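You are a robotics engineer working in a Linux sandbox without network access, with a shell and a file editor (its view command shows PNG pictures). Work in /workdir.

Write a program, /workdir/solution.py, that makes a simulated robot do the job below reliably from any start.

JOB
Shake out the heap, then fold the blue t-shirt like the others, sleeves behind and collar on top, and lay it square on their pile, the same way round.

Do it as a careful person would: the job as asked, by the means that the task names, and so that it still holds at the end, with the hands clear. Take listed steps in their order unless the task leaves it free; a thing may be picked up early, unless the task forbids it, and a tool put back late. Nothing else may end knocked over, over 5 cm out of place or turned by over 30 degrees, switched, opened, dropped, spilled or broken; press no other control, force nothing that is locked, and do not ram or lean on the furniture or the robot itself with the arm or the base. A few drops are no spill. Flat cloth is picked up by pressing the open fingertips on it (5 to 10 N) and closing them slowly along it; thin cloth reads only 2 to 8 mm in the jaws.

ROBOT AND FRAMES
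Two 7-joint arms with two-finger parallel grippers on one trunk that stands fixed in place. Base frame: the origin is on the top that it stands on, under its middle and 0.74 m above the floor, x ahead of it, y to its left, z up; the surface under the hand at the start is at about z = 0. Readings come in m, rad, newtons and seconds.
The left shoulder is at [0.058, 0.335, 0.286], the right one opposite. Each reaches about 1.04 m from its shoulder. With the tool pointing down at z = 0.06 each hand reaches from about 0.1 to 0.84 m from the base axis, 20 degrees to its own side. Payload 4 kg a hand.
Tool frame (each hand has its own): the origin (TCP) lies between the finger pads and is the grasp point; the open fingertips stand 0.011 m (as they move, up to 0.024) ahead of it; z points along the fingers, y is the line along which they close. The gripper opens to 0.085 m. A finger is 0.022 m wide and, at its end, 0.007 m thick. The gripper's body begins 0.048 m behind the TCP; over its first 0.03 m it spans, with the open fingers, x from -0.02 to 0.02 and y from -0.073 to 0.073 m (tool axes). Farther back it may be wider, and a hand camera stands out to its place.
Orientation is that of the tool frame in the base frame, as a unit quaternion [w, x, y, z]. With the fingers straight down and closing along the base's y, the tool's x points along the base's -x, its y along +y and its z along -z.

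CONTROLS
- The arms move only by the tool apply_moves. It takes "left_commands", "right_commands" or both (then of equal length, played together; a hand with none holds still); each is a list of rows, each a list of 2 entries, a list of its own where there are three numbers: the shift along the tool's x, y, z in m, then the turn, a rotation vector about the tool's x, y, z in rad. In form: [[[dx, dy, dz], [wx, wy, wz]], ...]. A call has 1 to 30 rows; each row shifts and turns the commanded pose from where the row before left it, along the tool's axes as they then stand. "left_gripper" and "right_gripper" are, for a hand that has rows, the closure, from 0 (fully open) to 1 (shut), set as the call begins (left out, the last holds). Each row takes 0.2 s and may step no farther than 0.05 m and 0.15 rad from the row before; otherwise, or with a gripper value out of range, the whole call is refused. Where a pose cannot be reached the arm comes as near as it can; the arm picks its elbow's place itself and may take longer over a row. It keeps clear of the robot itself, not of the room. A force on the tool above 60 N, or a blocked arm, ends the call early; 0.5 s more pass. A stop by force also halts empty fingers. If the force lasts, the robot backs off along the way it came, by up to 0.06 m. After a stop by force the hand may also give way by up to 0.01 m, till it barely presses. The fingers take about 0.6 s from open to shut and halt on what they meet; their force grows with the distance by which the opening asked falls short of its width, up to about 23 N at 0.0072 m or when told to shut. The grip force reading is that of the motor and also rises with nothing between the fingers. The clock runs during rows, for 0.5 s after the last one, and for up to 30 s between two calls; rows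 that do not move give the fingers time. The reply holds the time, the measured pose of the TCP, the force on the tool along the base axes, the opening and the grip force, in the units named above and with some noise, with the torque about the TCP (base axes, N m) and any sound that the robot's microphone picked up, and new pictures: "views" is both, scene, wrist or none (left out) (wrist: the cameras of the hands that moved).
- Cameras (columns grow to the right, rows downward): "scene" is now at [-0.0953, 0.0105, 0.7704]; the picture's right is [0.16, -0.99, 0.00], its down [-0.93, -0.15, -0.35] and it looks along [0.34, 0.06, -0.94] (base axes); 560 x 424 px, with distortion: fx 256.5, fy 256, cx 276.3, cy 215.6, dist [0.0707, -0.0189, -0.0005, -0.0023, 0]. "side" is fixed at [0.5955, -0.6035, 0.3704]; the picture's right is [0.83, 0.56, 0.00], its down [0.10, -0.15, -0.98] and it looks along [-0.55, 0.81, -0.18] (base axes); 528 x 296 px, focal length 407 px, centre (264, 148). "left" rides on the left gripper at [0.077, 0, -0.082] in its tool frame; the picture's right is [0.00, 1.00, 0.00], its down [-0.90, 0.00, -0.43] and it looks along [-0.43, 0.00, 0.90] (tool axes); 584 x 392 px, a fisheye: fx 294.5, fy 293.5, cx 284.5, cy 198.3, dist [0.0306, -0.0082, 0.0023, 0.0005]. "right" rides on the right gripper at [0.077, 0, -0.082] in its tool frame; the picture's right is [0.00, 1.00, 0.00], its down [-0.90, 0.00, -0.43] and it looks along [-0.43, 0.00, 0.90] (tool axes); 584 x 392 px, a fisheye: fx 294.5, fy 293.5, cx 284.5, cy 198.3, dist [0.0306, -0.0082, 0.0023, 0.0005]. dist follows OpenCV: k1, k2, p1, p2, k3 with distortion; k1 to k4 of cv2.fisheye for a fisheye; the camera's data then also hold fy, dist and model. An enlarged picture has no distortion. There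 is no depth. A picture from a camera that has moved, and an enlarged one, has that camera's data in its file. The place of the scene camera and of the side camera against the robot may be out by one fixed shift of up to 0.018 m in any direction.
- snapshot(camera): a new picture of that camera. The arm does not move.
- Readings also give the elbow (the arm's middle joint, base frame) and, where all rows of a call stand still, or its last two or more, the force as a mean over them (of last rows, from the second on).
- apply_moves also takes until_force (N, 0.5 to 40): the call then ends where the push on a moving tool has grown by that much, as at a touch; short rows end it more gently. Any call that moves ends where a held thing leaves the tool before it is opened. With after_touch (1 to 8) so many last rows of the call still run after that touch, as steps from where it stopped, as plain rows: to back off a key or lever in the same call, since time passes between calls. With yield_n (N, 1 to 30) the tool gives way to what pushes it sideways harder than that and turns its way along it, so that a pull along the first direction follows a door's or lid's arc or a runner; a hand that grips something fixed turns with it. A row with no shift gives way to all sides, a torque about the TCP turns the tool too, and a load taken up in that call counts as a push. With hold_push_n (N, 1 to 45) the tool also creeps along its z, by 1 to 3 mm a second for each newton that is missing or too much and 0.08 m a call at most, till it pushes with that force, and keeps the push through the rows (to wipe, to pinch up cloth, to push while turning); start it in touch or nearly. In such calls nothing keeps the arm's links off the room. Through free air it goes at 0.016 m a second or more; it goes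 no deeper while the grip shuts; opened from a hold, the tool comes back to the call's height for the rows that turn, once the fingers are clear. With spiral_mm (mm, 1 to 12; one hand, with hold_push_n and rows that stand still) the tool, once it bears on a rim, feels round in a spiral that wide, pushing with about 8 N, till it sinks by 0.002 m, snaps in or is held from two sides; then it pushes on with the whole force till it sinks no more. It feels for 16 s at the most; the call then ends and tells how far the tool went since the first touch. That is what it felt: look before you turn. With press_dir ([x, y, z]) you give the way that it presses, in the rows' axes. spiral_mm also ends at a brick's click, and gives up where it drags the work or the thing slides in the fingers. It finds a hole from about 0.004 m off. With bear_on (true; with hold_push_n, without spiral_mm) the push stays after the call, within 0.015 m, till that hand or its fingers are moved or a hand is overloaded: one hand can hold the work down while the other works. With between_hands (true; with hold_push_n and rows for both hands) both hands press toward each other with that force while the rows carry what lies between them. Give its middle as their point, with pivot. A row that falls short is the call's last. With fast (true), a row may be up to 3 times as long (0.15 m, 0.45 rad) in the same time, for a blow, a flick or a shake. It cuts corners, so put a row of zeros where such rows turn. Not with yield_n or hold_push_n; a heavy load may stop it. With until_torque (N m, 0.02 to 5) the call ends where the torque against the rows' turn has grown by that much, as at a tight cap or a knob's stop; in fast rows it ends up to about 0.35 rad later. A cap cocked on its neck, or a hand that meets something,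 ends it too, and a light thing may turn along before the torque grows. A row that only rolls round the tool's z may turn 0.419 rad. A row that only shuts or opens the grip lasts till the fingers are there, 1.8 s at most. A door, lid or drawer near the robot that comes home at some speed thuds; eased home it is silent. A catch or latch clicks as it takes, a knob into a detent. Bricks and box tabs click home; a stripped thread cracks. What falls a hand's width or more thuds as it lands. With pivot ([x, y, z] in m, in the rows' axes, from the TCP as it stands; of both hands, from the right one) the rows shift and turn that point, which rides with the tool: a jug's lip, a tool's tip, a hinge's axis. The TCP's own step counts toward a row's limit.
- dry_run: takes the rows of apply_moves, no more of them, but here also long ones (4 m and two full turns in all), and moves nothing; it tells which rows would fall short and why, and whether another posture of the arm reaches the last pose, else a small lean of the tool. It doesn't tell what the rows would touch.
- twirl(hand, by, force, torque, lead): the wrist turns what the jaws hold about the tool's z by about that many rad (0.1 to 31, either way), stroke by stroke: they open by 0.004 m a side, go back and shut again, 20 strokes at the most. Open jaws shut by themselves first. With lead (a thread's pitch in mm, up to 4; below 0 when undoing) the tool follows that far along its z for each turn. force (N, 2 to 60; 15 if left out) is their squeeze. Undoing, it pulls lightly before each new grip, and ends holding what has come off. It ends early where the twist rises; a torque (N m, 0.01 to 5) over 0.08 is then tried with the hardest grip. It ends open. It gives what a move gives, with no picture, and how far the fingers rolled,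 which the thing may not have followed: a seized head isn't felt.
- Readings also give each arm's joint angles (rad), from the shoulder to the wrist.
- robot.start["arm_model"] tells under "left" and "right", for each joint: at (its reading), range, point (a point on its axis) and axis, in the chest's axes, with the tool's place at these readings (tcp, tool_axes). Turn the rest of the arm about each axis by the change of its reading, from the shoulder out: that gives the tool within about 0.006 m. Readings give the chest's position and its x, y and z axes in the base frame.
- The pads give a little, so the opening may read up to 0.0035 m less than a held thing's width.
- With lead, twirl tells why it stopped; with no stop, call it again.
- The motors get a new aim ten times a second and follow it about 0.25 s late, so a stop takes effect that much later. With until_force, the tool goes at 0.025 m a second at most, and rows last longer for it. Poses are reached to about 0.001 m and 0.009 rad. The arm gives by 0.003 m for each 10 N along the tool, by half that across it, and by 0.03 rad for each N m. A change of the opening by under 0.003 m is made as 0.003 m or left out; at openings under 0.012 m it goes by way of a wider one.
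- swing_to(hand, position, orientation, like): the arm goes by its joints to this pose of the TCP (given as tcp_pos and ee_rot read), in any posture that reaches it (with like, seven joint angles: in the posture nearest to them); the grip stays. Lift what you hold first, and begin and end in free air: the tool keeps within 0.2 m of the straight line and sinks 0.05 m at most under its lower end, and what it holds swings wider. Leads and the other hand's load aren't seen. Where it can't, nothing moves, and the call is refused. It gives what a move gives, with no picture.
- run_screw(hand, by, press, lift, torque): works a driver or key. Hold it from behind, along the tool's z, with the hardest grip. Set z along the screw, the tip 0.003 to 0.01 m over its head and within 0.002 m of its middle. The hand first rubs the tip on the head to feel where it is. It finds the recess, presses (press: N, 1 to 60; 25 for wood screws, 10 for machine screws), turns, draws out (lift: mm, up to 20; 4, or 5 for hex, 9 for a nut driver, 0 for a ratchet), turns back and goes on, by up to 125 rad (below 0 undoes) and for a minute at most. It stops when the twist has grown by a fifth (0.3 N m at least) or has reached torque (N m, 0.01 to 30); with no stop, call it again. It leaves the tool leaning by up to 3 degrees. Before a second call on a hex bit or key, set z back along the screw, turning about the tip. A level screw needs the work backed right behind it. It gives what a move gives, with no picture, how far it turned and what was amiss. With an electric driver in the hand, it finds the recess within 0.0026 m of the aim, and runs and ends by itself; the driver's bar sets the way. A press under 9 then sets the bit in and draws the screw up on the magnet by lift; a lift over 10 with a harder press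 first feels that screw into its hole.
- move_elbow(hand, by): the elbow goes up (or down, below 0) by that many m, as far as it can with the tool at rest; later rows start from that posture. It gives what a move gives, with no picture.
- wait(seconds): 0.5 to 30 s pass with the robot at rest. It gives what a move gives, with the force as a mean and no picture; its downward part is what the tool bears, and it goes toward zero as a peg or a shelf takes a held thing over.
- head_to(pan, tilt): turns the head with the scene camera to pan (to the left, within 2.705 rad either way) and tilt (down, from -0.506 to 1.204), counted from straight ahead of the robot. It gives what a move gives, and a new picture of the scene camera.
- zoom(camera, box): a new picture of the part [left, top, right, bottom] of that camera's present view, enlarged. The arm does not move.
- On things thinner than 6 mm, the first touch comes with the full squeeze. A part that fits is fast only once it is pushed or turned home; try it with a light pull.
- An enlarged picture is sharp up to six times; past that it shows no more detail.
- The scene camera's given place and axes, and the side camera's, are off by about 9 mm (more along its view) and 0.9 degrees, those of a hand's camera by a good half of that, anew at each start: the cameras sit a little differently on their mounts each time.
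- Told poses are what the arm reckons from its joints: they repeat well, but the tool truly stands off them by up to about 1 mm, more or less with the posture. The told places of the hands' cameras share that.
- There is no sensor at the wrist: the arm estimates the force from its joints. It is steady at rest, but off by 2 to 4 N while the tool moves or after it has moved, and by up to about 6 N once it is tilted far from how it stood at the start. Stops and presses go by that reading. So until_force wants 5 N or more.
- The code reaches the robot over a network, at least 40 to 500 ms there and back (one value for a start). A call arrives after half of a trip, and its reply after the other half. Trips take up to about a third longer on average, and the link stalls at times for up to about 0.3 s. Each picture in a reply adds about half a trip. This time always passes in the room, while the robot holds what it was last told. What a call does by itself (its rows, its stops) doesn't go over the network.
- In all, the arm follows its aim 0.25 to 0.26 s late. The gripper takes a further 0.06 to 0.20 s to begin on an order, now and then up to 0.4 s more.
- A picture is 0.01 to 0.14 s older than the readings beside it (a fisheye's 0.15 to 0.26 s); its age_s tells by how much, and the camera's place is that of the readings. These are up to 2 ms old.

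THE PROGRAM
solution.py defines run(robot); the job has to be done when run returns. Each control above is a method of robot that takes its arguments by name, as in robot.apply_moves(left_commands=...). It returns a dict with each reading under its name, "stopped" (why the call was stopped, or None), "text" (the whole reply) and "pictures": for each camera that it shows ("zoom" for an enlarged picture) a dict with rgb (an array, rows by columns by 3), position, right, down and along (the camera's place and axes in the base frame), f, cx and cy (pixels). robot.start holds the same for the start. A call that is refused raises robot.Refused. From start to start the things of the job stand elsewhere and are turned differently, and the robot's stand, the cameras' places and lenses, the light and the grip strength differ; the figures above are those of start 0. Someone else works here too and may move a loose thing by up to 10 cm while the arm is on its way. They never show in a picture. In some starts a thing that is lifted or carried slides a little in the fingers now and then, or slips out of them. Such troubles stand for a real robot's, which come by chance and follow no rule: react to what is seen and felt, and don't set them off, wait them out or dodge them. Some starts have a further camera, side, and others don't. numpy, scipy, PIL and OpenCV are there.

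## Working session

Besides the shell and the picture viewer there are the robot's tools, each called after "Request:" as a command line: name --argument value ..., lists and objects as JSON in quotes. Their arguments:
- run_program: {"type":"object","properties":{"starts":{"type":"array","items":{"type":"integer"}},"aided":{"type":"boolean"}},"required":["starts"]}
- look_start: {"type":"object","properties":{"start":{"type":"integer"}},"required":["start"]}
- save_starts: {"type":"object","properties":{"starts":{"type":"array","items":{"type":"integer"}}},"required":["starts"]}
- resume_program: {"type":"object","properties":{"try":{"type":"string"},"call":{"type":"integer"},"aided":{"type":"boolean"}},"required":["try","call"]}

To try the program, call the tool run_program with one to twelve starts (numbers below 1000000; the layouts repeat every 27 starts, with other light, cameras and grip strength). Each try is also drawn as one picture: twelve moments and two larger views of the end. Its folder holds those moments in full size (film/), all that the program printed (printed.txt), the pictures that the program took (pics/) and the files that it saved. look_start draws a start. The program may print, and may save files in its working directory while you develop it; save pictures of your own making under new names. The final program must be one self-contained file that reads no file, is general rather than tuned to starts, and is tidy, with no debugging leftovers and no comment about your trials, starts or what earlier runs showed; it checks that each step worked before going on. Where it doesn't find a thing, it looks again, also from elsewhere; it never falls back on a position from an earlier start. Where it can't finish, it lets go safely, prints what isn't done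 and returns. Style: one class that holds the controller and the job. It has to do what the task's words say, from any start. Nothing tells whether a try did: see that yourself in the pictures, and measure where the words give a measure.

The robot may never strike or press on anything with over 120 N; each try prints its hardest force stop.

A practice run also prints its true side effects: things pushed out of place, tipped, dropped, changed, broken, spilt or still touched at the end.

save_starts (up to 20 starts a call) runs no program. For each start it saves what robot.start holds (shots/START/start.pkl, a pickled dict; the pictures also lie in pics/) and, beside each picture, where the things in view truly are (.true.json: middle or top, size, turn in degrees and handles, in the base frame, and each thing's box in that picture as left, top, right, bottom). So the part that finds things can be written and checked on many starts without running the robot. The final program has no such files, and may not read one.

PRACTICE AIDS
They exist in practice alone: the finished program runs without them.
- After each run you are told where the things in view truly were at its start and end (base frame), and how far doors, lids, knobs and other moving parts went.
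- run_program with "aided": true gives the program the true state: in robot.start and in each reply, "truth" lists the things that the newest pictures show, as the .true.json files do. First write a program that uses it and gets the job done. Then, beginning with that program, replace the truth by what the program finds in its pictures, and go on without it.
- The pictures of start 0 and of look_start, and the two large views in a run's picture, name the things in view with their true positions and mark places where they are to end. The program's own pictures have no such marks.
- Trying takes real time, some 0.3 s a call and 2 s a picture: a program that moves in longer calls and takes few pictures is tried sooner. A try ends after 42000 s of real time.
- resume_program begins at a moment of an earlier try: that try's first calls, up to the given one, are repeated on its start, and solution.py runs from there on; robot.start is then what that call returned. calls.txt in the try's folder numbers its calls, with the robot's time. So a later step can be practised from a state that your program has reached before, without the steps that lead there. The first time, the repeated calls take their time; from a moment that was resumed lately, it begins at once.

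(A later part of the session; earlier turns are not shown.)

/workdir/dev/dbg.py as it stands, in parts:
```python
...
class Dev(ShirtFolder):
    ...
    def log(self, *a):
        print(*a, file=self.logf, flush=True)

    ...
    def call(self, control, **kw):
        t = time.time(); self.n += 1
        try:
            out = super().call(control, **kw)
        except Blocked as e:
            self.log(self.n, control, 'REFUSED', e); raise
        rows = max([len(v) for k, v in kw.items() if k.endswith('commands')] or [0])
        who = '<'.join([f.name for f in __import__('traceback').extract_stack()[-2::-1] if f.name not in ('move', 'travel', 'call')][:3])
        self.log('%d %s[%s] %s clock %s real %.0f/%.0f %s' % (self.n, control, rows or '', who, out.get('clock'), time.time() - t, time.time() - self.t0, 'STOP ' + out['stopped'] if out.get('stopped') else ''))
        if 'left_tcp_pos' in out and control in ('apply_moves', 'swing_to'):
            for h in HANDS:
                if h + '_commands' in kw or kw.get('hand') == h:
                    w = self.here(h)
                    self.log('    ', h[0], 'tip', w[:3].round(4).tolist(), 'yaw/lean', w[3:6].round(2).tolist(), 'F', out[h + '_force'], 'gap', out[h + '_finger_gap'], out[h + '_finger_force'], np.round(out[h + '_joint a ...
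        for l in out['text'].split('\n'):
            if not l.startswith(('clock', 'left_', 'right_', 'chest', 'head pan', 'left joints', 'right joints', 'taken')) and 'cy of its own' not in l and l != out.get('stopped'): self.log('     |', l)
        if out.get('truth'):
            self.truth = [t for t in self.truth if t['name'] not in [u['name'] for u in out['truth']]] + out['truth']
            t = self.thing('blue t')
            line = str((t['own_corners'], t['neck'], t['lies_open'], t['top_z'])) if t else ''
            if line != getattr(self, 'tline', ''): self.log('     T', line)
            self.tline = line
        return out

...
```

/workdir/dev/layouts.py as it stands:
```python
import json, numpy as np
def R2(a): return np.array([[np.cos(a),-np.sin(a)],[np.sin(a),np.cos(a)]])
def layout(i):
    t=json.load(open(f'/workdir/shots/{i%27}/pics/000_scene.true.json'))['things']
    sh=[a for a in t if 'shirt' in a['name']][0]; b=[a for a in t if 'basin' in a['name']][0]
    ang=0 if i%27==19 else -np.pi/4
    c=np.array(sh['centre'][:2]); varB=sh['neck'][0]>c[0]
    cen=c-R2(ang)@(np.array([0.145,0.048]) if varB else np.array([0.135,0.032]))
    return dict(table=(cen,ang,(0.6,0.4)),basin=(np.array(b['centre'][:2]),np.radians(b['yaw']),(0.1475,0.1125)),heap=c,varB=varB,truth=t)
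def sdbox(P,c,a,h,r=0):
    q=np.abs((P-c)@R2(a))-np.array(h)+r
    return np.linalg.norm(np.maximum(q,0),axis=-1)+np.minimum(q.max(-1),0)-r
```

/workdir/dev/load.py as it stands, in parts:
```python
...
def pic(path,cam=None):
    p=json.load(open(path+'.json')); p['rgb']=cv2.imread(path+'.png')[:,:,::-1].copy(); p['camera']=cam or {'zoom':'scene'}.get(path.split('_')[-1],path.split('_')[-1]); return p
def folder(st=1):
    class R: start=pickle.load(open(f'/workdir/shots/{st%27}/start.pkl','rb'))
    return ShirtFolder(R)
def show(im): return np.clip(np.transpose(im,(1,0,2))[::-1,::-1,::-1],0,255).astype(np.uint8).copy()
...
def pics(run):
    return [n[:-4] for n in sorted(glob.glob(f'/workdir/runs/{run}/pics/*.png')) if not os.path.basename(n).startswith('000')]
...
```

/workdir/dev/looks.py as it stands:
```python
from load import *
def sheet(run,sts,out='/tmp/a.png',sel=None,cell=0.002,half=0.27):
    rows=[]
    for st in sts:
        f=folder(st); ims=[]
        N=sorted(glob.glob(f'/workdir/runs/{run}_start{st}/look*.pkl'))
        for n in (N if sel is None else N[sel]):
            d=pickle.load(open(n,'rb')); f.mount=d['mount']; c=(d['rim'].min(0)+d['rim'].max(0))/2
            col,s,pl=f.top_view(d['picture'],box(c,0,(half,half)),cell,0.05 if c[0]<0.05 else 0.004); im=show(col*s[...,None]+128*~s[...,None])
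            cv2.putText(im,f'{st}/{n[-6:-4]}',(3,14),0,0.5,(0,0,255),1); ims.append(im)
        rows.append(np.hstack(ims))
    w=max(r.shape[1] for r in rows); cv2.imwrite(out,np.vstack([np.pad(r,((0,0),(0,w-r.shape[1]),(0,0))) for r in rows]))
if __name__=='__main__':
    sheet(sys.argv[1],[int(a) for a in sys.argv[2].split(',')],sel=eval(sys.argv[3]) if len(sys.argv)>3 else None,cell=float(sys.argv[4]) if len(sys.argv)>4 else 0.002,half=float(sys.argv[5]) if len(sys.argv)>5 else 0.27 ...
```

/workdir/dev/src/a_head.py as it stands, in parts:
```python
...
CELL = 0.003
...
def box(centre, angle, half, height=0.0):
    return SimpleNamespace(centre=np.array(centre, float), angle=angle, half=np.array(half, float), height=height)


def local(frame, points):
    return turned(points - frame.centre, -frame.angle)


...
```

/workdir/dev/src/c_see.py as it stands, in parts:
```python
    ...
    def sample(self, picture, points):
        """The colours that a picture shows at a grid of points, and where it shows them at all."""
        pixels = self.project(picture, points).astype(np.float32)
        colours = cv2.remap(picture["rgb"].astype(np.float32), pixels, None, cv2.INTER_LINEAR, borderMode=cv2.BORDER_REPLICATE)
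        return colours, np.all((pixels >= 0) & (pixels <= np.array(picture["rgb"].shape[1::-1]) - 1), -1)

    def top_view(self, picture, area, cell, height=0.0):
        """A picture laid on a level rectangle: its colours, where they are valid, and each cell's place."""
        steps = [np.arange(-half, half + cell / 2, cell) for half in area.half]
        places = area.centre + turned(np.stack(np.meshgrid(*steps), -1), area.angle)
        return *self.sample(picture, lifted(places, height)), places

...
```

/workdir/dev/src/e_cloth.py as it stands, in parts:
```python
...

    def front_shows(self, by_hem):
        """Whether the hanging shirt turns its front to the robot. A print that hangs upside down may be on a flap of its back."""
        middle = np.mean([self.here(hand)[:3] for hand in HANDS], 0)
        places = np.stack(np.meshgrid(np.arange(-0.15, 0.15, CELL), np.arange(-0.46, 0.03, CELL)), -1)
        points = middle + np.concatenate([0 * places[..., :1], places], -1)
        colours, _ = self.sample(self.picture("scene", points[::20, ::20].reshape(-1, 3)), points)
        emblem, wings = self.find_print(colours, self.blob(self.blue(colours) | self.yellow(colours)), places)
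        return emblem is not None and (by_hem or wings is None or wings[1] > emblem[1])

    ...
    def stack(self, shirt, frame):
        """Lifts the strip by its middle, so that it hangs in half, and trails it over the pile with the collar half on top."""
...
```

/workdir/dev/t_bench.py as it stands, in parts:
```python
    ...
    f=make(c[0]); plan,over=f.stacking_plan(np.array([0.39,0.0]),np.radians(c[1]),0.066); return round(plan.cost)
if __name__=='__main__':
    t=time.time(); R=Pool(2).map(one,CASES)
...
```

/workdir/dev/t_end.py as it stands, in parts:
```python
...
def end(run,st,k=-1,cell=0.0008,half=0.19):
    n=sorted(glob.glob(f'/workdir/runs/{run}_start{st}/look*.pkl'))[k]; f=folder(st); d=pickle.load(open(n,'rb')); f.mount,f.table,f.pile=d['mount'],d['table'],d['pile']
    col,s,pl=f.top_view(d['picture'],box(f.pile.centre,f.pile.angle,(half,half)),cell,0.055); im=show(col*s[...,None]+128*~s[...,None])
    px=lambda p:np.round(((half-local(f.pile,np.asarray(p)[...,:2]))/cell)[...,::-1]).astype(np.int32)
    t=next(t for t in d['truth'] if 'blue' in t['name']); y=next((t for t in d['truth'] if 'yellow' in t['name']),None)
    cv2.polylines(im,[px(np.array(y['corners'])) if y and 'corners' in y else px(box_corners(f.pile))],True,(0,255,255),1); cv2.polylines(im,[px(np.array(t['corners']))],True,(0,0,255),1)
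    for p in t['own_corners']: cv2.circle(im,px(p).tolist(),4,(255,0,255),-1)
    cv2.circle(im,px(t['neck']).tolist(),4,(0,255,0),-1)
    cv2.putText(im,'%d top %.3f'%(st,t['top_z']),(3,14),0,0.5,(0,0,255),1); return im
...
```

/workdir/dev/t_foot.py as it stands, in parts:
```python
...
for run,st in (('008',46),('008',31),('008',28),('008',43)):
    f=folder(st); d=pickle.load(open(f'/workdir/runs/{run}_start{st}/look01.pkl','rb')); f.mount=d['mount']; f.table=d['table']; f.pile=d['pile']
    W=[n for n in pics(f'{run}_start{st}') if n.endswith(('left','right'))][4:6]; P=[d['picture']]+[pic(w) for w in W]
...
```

View /tmp/a.png

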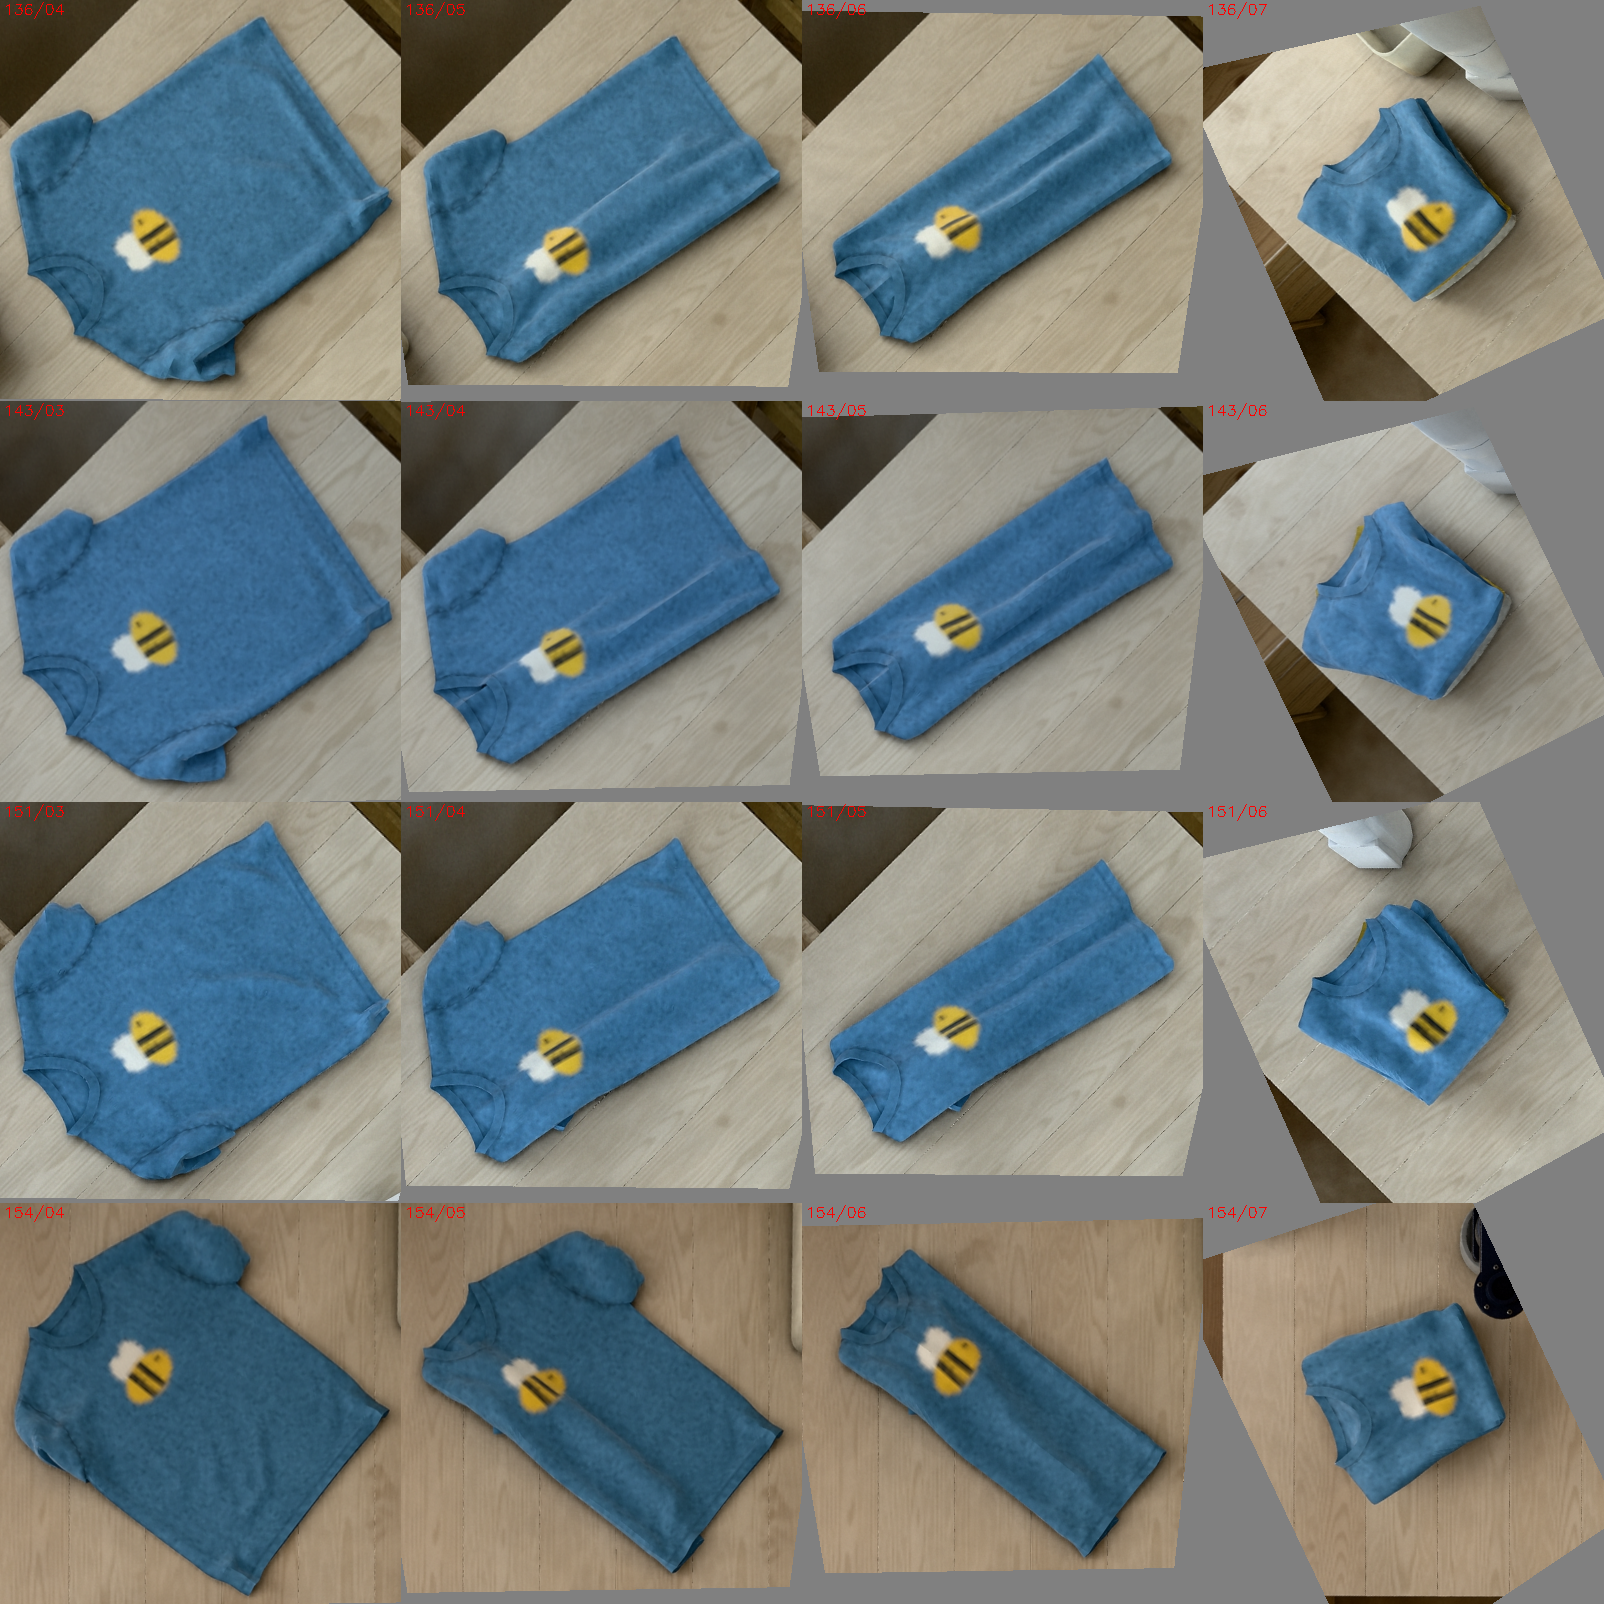

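```bash
cd /workdir/dev; cat > t_pk.py <<'E'
from load import *
run=sys.argv[1]; ims=[]
for st in map(int,sys.argv[2].split(',')):
    f=folder(st); N=sorted(glob.glob(f'/workdir/runs/{run}_start{st}/look*.pkl')); d=pickle.load(open(N[-1],'rb')); f.mount=d['mount']; p=d['pile']
    T={t['name']:t for t in d['truth']}
    if '-v' in sys.argv:
        for n,t in T.items(): print(st,n,{k:v for k,v in t.items() if k not in('name',)})
    b=[t for n,t in T.items() if 'blue' in n][0]
    print(st,'pile',p.centre.round(3),round(np.degrees(p.angle),1),p.half.round(3),'corners',local(p,np.array(b['own_corners'])[:,:2]).round(3).tolist(),'neck',local(p,np.array(b['neck'][:2])).round(3),'top',b['top_z'],'open',b['lies_open'])
    col,s,pl=f.top_view(d['picture'],box(p.centre,p.angle,(0.16,0.16)),0.0008,0.055); im=show(col*s[...,None]+128*~s[...,None])
    for m,c in ((0,(0,0,255)),(0.025,(0,255,0))):
        h=(np.array([0.0945,0.1145])+m)/0.0008; cv2.rectangle(im,tuple((200-h).astype(int).tolist()),tuple((200+h).astype(int).tolist()),c,1)
    cv2.putText(im,str(st),(3,14),0,0.5,(0,0,255),1); ims.append(im)
while len(ims)%4: ims.append(ims[0]*0)
cv2.imwrite('/tmp/a.png',np.vstack([np.hstack(ims[i:i+4]) for i in range(0,len(ims),4)]))
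E
python3 t_pk.py 014 136,143,151,154 -v | cut -c1-900
```

```text
136 folded yellow t-shirt {'centre': [-0.128, 0.458, 0.031], 'size': [0.189, 0.229, 0.021], 'yaw': -46.0, 'tilt': 0, 'foot_top_z': [0.021, 0.042]}
136 folded white t-shirt {'centre': [-0.127, 0.459, 0.01], 'size': [0.189, 0.229, 0.021], 'yaw': -47.0, 'tilt': 0, 'foot_top_z': [-0.002, 0.022]}
136 blue t-shirt {'centre': [-0.137, 0.45, 0.055], 'corners': [[-0.149, 0.321, 0.06], [0.001, 0.435, 0.045], [-0.136, 0.587, 0.051], [-0.26, 0.439, 0.061]], 'top_z': 0.079, 'own_corners': [[-0.107, 0.575, 0.053], [-0.018, 0.479, 0.047], [-0.11, 0.477, 0.046], [-0.103, 0.516, 0.05]], 'lies_open': 0.27, 'neck': [-0.058, 0.518, 0.045]}
136 washing basin {'centre': [0.22, 0.439, 0.043], 'size': [0.295, 0.225, 0.085], 'yaw': -46.0, 'tilt': 0, 'foot_top_z': [0.0, 0.085]}
136 pile [-0.129  0.454] 43.0 [0.109 0.088] corners [[0.099, 0.073], [0.099, -0.058], [0.03, 0.004], [0.062, 0.028]] neck [ 0.096 -0.002] top 0.079 open 0.27
143 flower place mat {'centre': [0.714, -0.841, 0.001], 'size': [0.415, 0.295, 0.002], 'yaw': -137.0, 'tilt': 0, 'foot_top_z': [0.0, 0.002]}
143 folded yellow t-shirt {'centre': [-0.139, 0.467, 0.031], 'size': [0.189, 0.229, 0.021], 'yaw': -34.0, 'tilt': 0, 'foot_top_z': [0.021, 0.042]}
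143 folded white t-shirt {'centre': [-0.142, 0.474, 0.01], 'size': [0.189, 0.229, 0.021], 'yaw': -35.0, 'tilt': 0, 'foot_top_z': [-0.002, 0.022]}
143 blue t-shirt {'centre': [-0.151, 0.453, 0.056], 'corners': [[-0.13, 0.325, 0.062], [-0.011, 0.466, 0.05], [-0.181, 0.593, 0.037], [-0.267, 0.422, 0.054]], 'top_z': 0.084, 'own_corners': [[-0.181, 0.593, 0.037], [-0.051, 0.508, 0.044], [-0.136, 0.499, 0.048], [-0.128, 0.523, 0.05]], 'lies_open': 0.29, 'neck': [-0.081, 0.534, 0.043]}
143 washing basin {'centre': [0.245, -0.531, 0.043], 'size': [0.295, 0.225, 0.085], 'yaw': -45.0, 'tilt': 0, 'foot_top_z': [0.0, 0.085]}
143 pile [-0.141  0.462] 56.0 [0.109 0.086] corners [[0.087, 0.107], [0.089, -0.049], [0.034, 0.017], [0.058, 0.024]] neck [ 0.094 -0.009] top 0.084 open 0.29
151 flower place mat {'centre': [0.679, -0.947, 0.001], 'size': [0.415, 0.295, 0.002], 'yaw': -137.0, 'tilt': 0, 'foot_top_z': [0.0, 0.002]}
151 folded yellow t-shirt {'centre': [-0.172, 0.285, 0.031], 'size': [0.189, 0.229, 0.021], 'yaw': -39.0, 'tilt': 0, 'foot_top_z': [0.021, 0.042]}
151 folded white t-shirt {'centre': [-0.173, 0.292, 0.01], 'size': [0.189, 0.229, 0.021], 'yaw': -40.0, 'tilt': 0, 'foot_top_z': [-0.002, 0.022]}
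151 blue t-shirt {'centre': [-0.182, 0.274, 0.055], 'corners': [[-0.183, 0.145, 0.056], [-0.041, 0.265, 0.046], [-0.204, 0.41, 0.05], [-0.305, 0.244, 0.061]], 'top_z': 0.076, 'own_corners': [[-0.174, 0.379, 0.06], [-0.061, 0.275, 0.048], [-0.151, 0.324, 0.054], [-0.194, 0.342, 0.051]], 'lies_open': 0.28, 'neck': [-0.113, 0.355, 0.043]}
151 washing basin {'centre': [0.2, -0.643, 0.043], 'size': [0.295, 0.225, 0.085], 'yaw': -45.0, 'tilt': 0, 'foot_top_z': [0.0, 0.085]}
151 pile [-0.174  0.283] 50.5 [0.109 0.088] corners [[0.074, 0.061], [0.065, -0.092], [0.046, 0.008], [0.032, 0.053]] neck [ 0.094 -0.001] top 0.076 open 0.28
154 folded yellow t-shirt {'centre': [-0.21, 0.124, 0.031], 'size': [0.189, 0.229, 0.021], 'yaw': 23.0, 'tilt': 0, 'foot_top_z': [0.021, 0.042]}
154 folded white t-shirt {'centre': [-0.21, 0.125, 0.01], 'size': [0.189, 0.229, 0.021], 'yaw': 22.0, 'tilt': 0, 'foot_top_z': [-0.002, 0.022]}
154 blue t-shirt {'centre': [-0.208, 0.118, 0.056], 'corners': [[-0.09, 0.058, 0.062], [-0.162, 0.25, 0.064], [-0.349, 0.16, 0.058], [-0.236, -0.008, 0.065]], 'top_z': 0.078, 'own_corners': [[-0.299, 0.18, 0.051], [-0.191, 0.198, 0.064], [-0.182, 0.183, 0.053], [-0.261, 0.149, 0.057]], 'lies_open': 0.29, 'neck': [-0.247, 0.221, 0.044]}
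154 washing basin {'centre': [0.653, -0.362, 0.043], 'size': [0.295, 0.225, 0.085], 'yaw': -1.0, 'tilt': 0, 'foot_top_z': [0.0, 0.085]}
154 pile [-0.21   0.125] 112.5 [0.11  0.087] corners [[0.085, 0.061], [0.06, -0.046], [0.043, -0.048], [0.041, 0.038]] neck [ 0.103 -0.003] top 0.078 open 0.29
```

View /tmp/a.png

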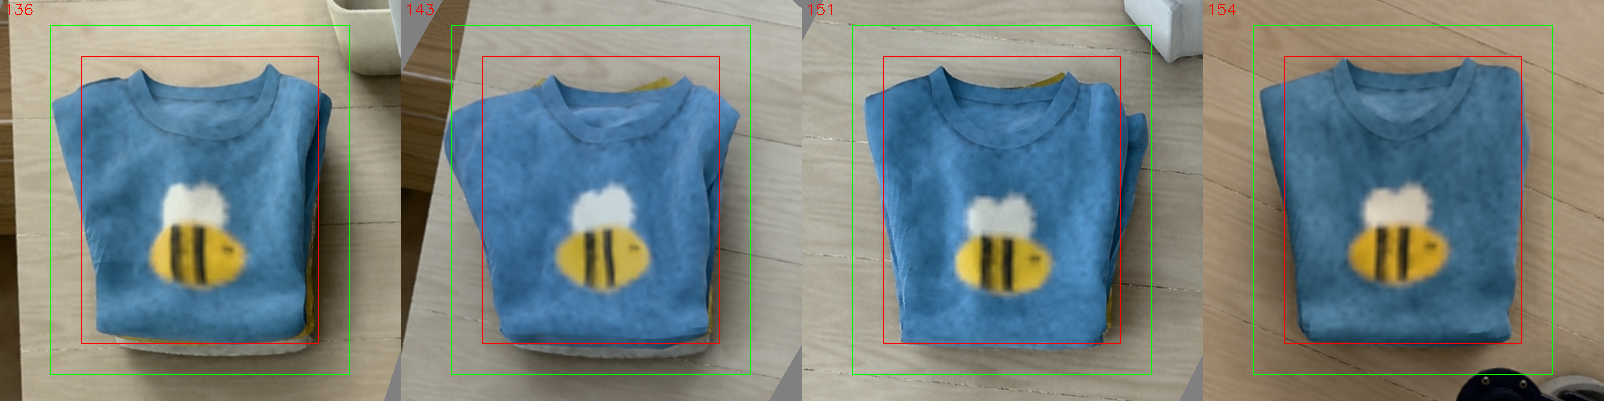

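```bash
cd /workdir/dev; python3 looks.py 014 138,147,148,157,160,135 "slice(1,8)" 0.0022 0.29; for s in 135 136 138 140 142 143 147 148 151 154 157 160; do echo $s $(grep -E "PRINT|STEP" ../runs/014_start$s/log.txt | sed -E 's/array//g; s/STEP (shake_by_)?//; s/([0-9]\.[0-9]{3})[0-9]*/\1/g' | tr -d '\n' | tr -s ' '); done
```

```text
135 ends PRINT (([-0.039 , -0.000]), None) shoulders PRINT (([-0.036, 0.017]), None) hem PRINT (([-0.036, -0.227]), ([-0.010, -0.246])) shoulders PRINT (None, None) ends fetch
136 ends PRINT (([-0.058, 0.003]), None) shoulders PRINT (None, None) hem PRINT (([-0.000, -0.264 ]), ([-0.004 , -0.301])) tuck tuck stack
138 ends PRINT (([-0.147, -0.113 ]), None) hem PRINT (([-0.125, -0.084]), None) shoulders PRINT (None, None) hem PRINT (([-0.018, 0.024]), None) shoulders PRINT (([-0.141 , -0.114]), None) hem PRINT (([-0.141, -0.106]), None) shoulders PRINT (([-0.009, 0.029]), None)
140 ends PRINT (None, None) hem PRINT (([-0.003, -0.294]), ([-0.006, -0.332])) tuck tuck stack ends PRINT (None, None) ends PRINT (([ 0.025, -0.109]), ([ 0.050, -0.134 ]))
142 ends PRINT (None, None) hem PRINT (([-0.019 , -0.245]), None) tuck tuck stack ends PRINT (([0.050, 0.013]), None) fetch
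143 ends PRINT (None, None) hem PRINT (([-0.001, -0.274]), ([-0.004, -0.311])) tuck tuck stack
147 ends PRINT (([-0.136 , -0.157]), None) hem PRINT (([-0.144, -0.152]), None) shoulders PRINT (([-0.031, -0.060]), None) hem PRINT (([-0.145, -0.140]), None) shoulders PRINT (None, None) hem PRINT (None, None) tuck
148 ends PRINT (([-0.137, -0.162]), None) hem PRINT (([-0.141, -0.143]), None) shoulders PRINT (None, None) hem PRINT (None, None) shoulders PRINT (None, None) hem PRINT (([-0.029 , -0.240]), None) tuck
151 ends PRINT (None, None) hem PRINT (([-0.009, -0.247]), ([-0.015, -0.285])) tuck tuck stack
154 ends PRINT (None, None) shoulders PRINT (([0.004, 0.020]), None) hem PRINT (None, None) tuck tuck stack
157 ends PRINT (([-0.064, -0.041]), None) hem PRINT (None, None) shoulders ends ends ends ends
160 ends PRINT (None, None) shoulders PRINT (None, None) hem PRINT (None, None) shoulders PRINT (([ 0.022, -0.045]), ([ 0.028, -0.017])) hem PRINT (None, None) tuck tuck
```

View /tmp/a.png

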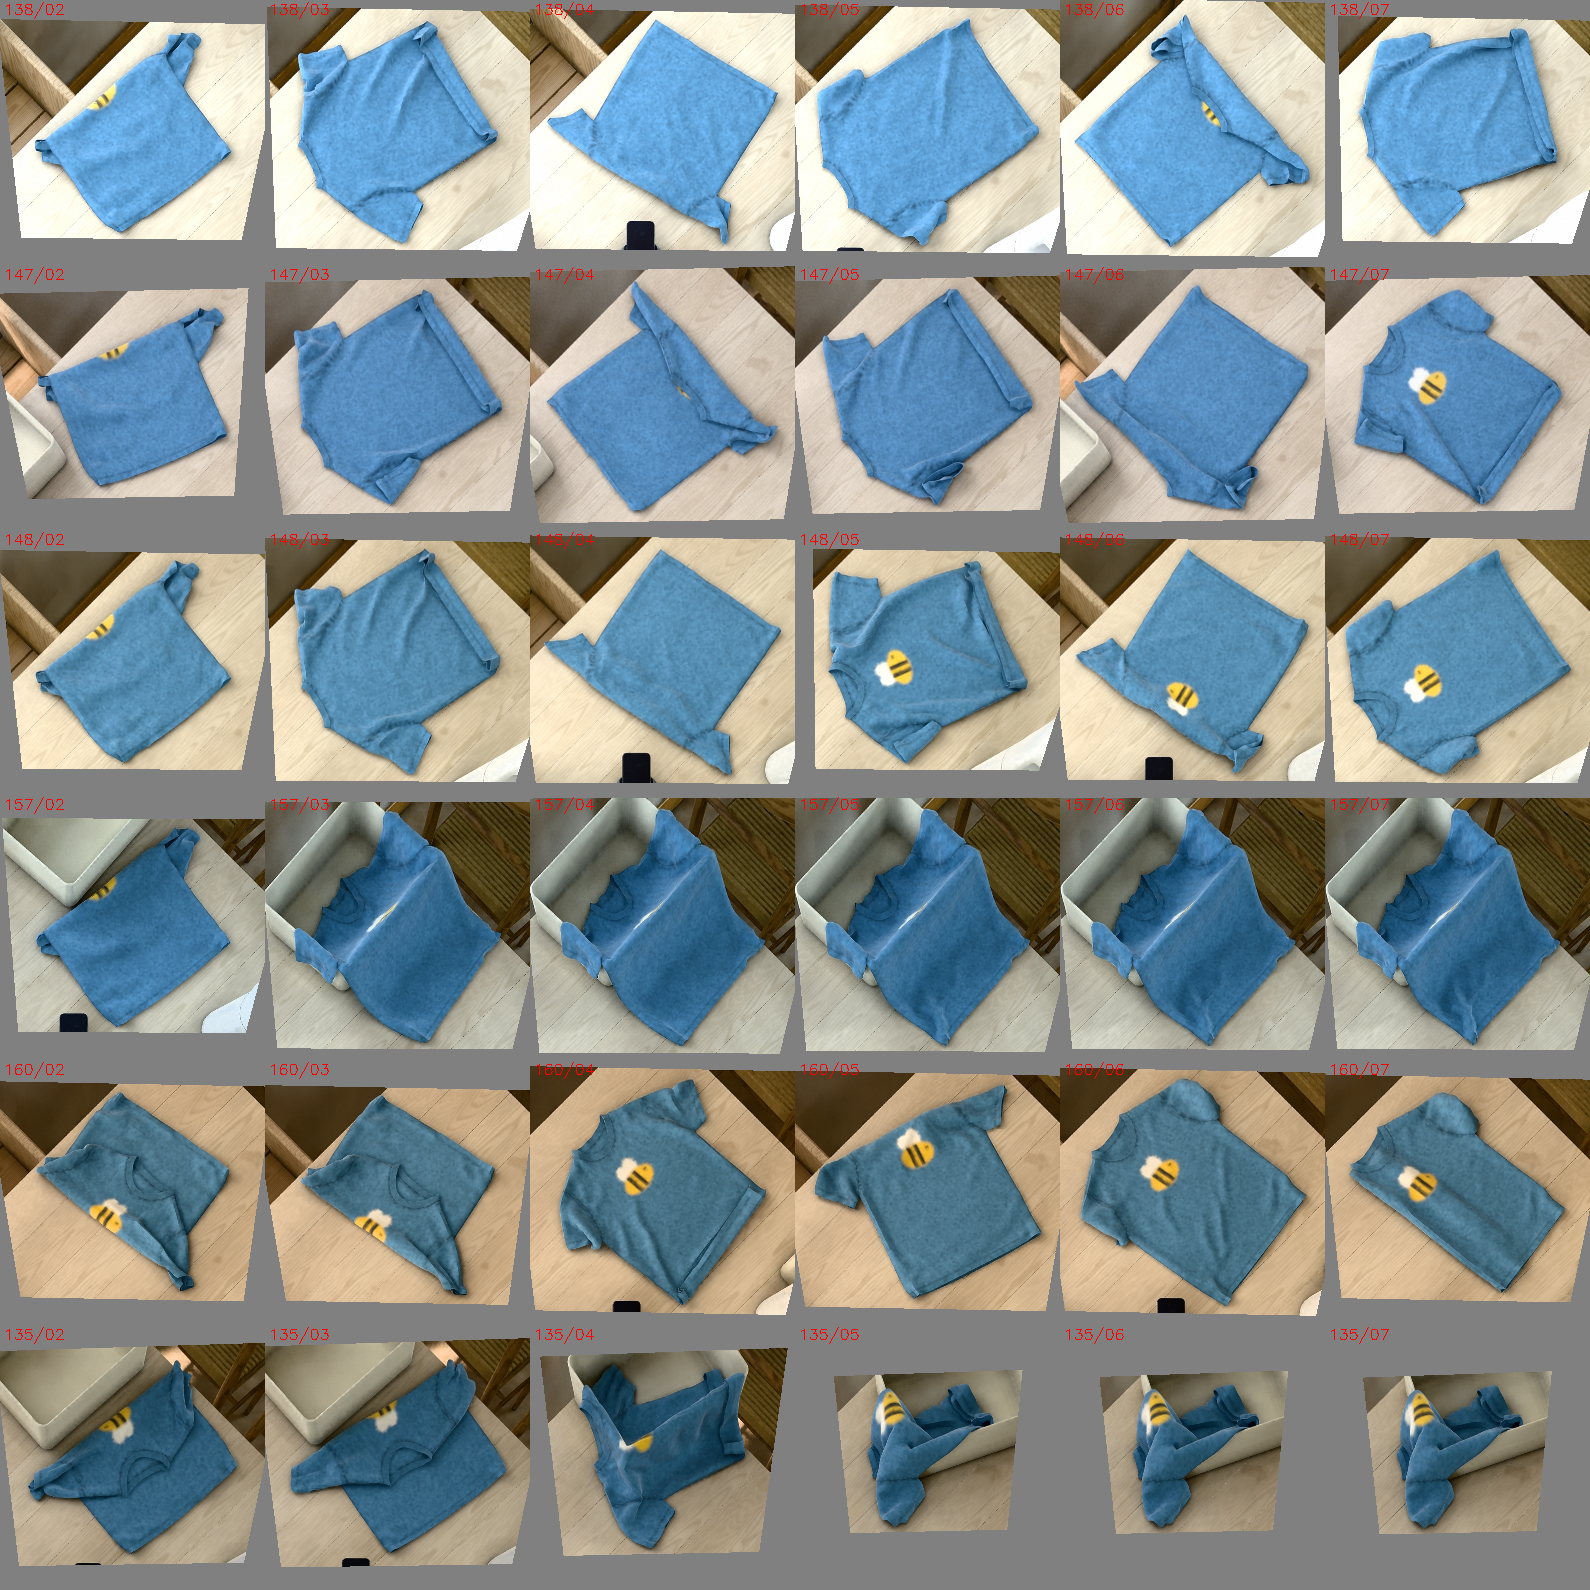

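```bash
cd /workdir/dev; cat > t_hang.py <<'E'
from load import *
import re
def hangs(run,sts):
    for st in sts:
        d=f'/workdir/runs/{run}_start{st}'; L=open(d+'/log.txt').read().split('\n'); step=None; tips={}
        f=folder(st); f.mount=pickle.load(open(d+'/look01.pkl','rb'))['mount']; Z=[z for z in pics(f'{run}_start{st}') if z.endswith('zoom')]; k=-1
        for l in L:
            if l.startswith('  STEP'): step=l.split('_')[-1]
            m=re.match(r'\s+([lr]) tip (\[[^\]]*\])',l)
            if m: tips[m[1]]=np.array(eval(m[2]))
            if re.match(r'\d+ zoom',l):
                k+=1
                if 'front_shows' in l: yield st,step,f,pic(Z[k]),dict(tips)
if __name__=='__main__':
    ims=[]
    for st,step,f,p,tips in hangs(sys.argv[1],map(int,sys.argv[2].split(','))):
        if step not in sys.argv[3]: continue
        im=cv2.resize(p['rgb'][:,:,::-1],(400,300),interpolation=cv2.INTER_AREA).copy(); cv2.putText(im,f'{st} {step}',(3,14),0,0.5,(0,0,255),1); ims.append(im)
    while len(ims)%4: ims.append(ims[0]*0)
    cv2.imwrite('/tmp/a.png',np.vstack([np.hstack(ims[i:i+4]) for i in range(0,len(ims),4)]))
E
python3 t_hang.py 014 135,136,138,140,142,143,147,148,151,154,157,160 ends
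```

```text
(no output)
```

View /tmp/a.png

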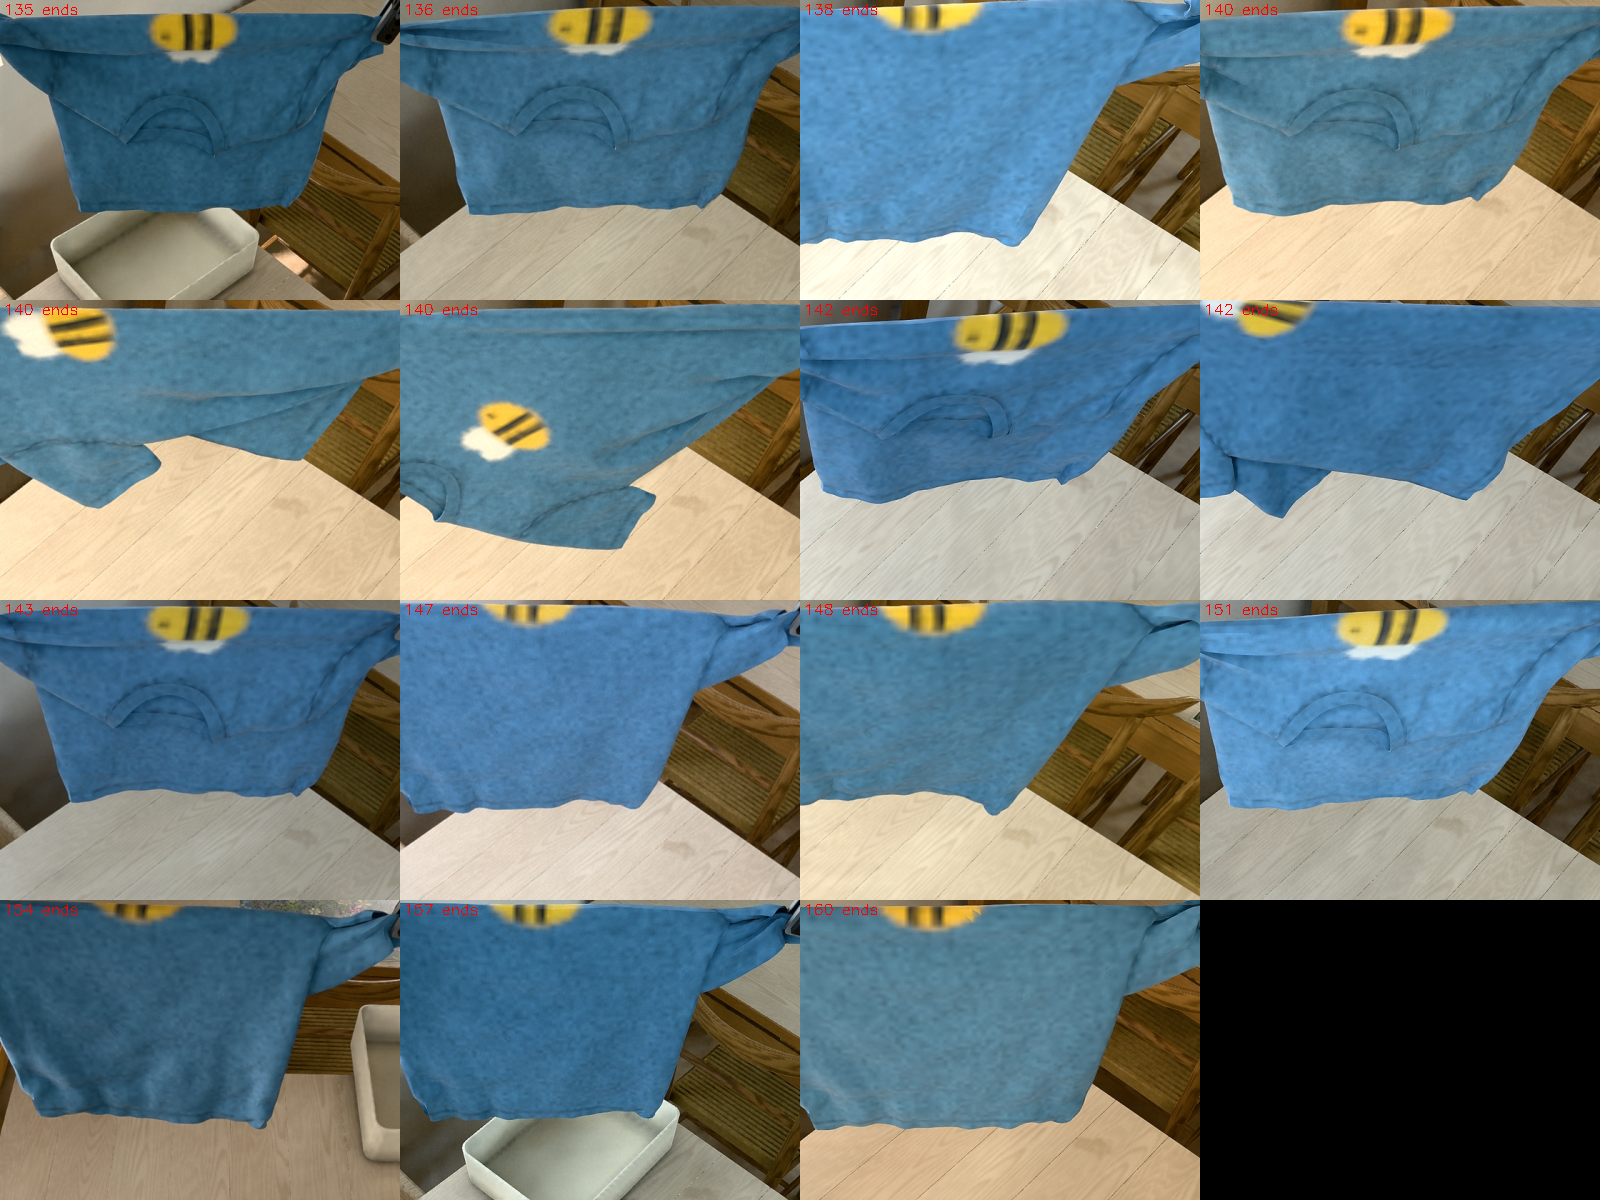

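```bash
cd /workdir/dev; cat > t_hang2.py <<'E'
from t_hang import *
ims=[]
for st,step,f,p,tips in hangs(sys.argv[1],map(int,sys.argv[2].split(','))):
    middle=(tips['l']+tips['r'])/2
    places=np.stack(np.meshgrid(np.arange(-0.15,0.15,CELL),np.arange(-0.46,0.03,CELL)),-1)
    colours,_=f.sample(p,middle+np.concatenate([0*places[...,:1],places],-1))
    im=cv2.resize(np.clip(colours,0,255).astype(np.uint8)[::-1,::-1,::-1],None,fx=1.4,fy=1.4).copy()
    if hasattr(f,'hanging_print'):
        e,w=f.hanging_print(colours,places)
        for q,c in ((e,(0,0,255)),(w,(255,0,255))):
            if q is not None: cv2.circle(im,(int((0.15-q[0])/CELL*1.4),int((0.03-q[1])/CELL*1.4)),4,c,-1)
    cv2.putText(im,f'{st} {step[:4]}',(3,220),0,0.5,(0,0,255),1); ims.append(im)
while len(ims)%11: ims.append(ims[0]*0)
cv2.imwrite('/tmp/a.png',np.vstack([np.hstack(ims[i:i+11]) for i in range(0,len(ims),11)]))
E
python3 t_hang2.py 014 135,136,138,140,142,143,147,148,151,154,157,160
```

```text
(no output)
```

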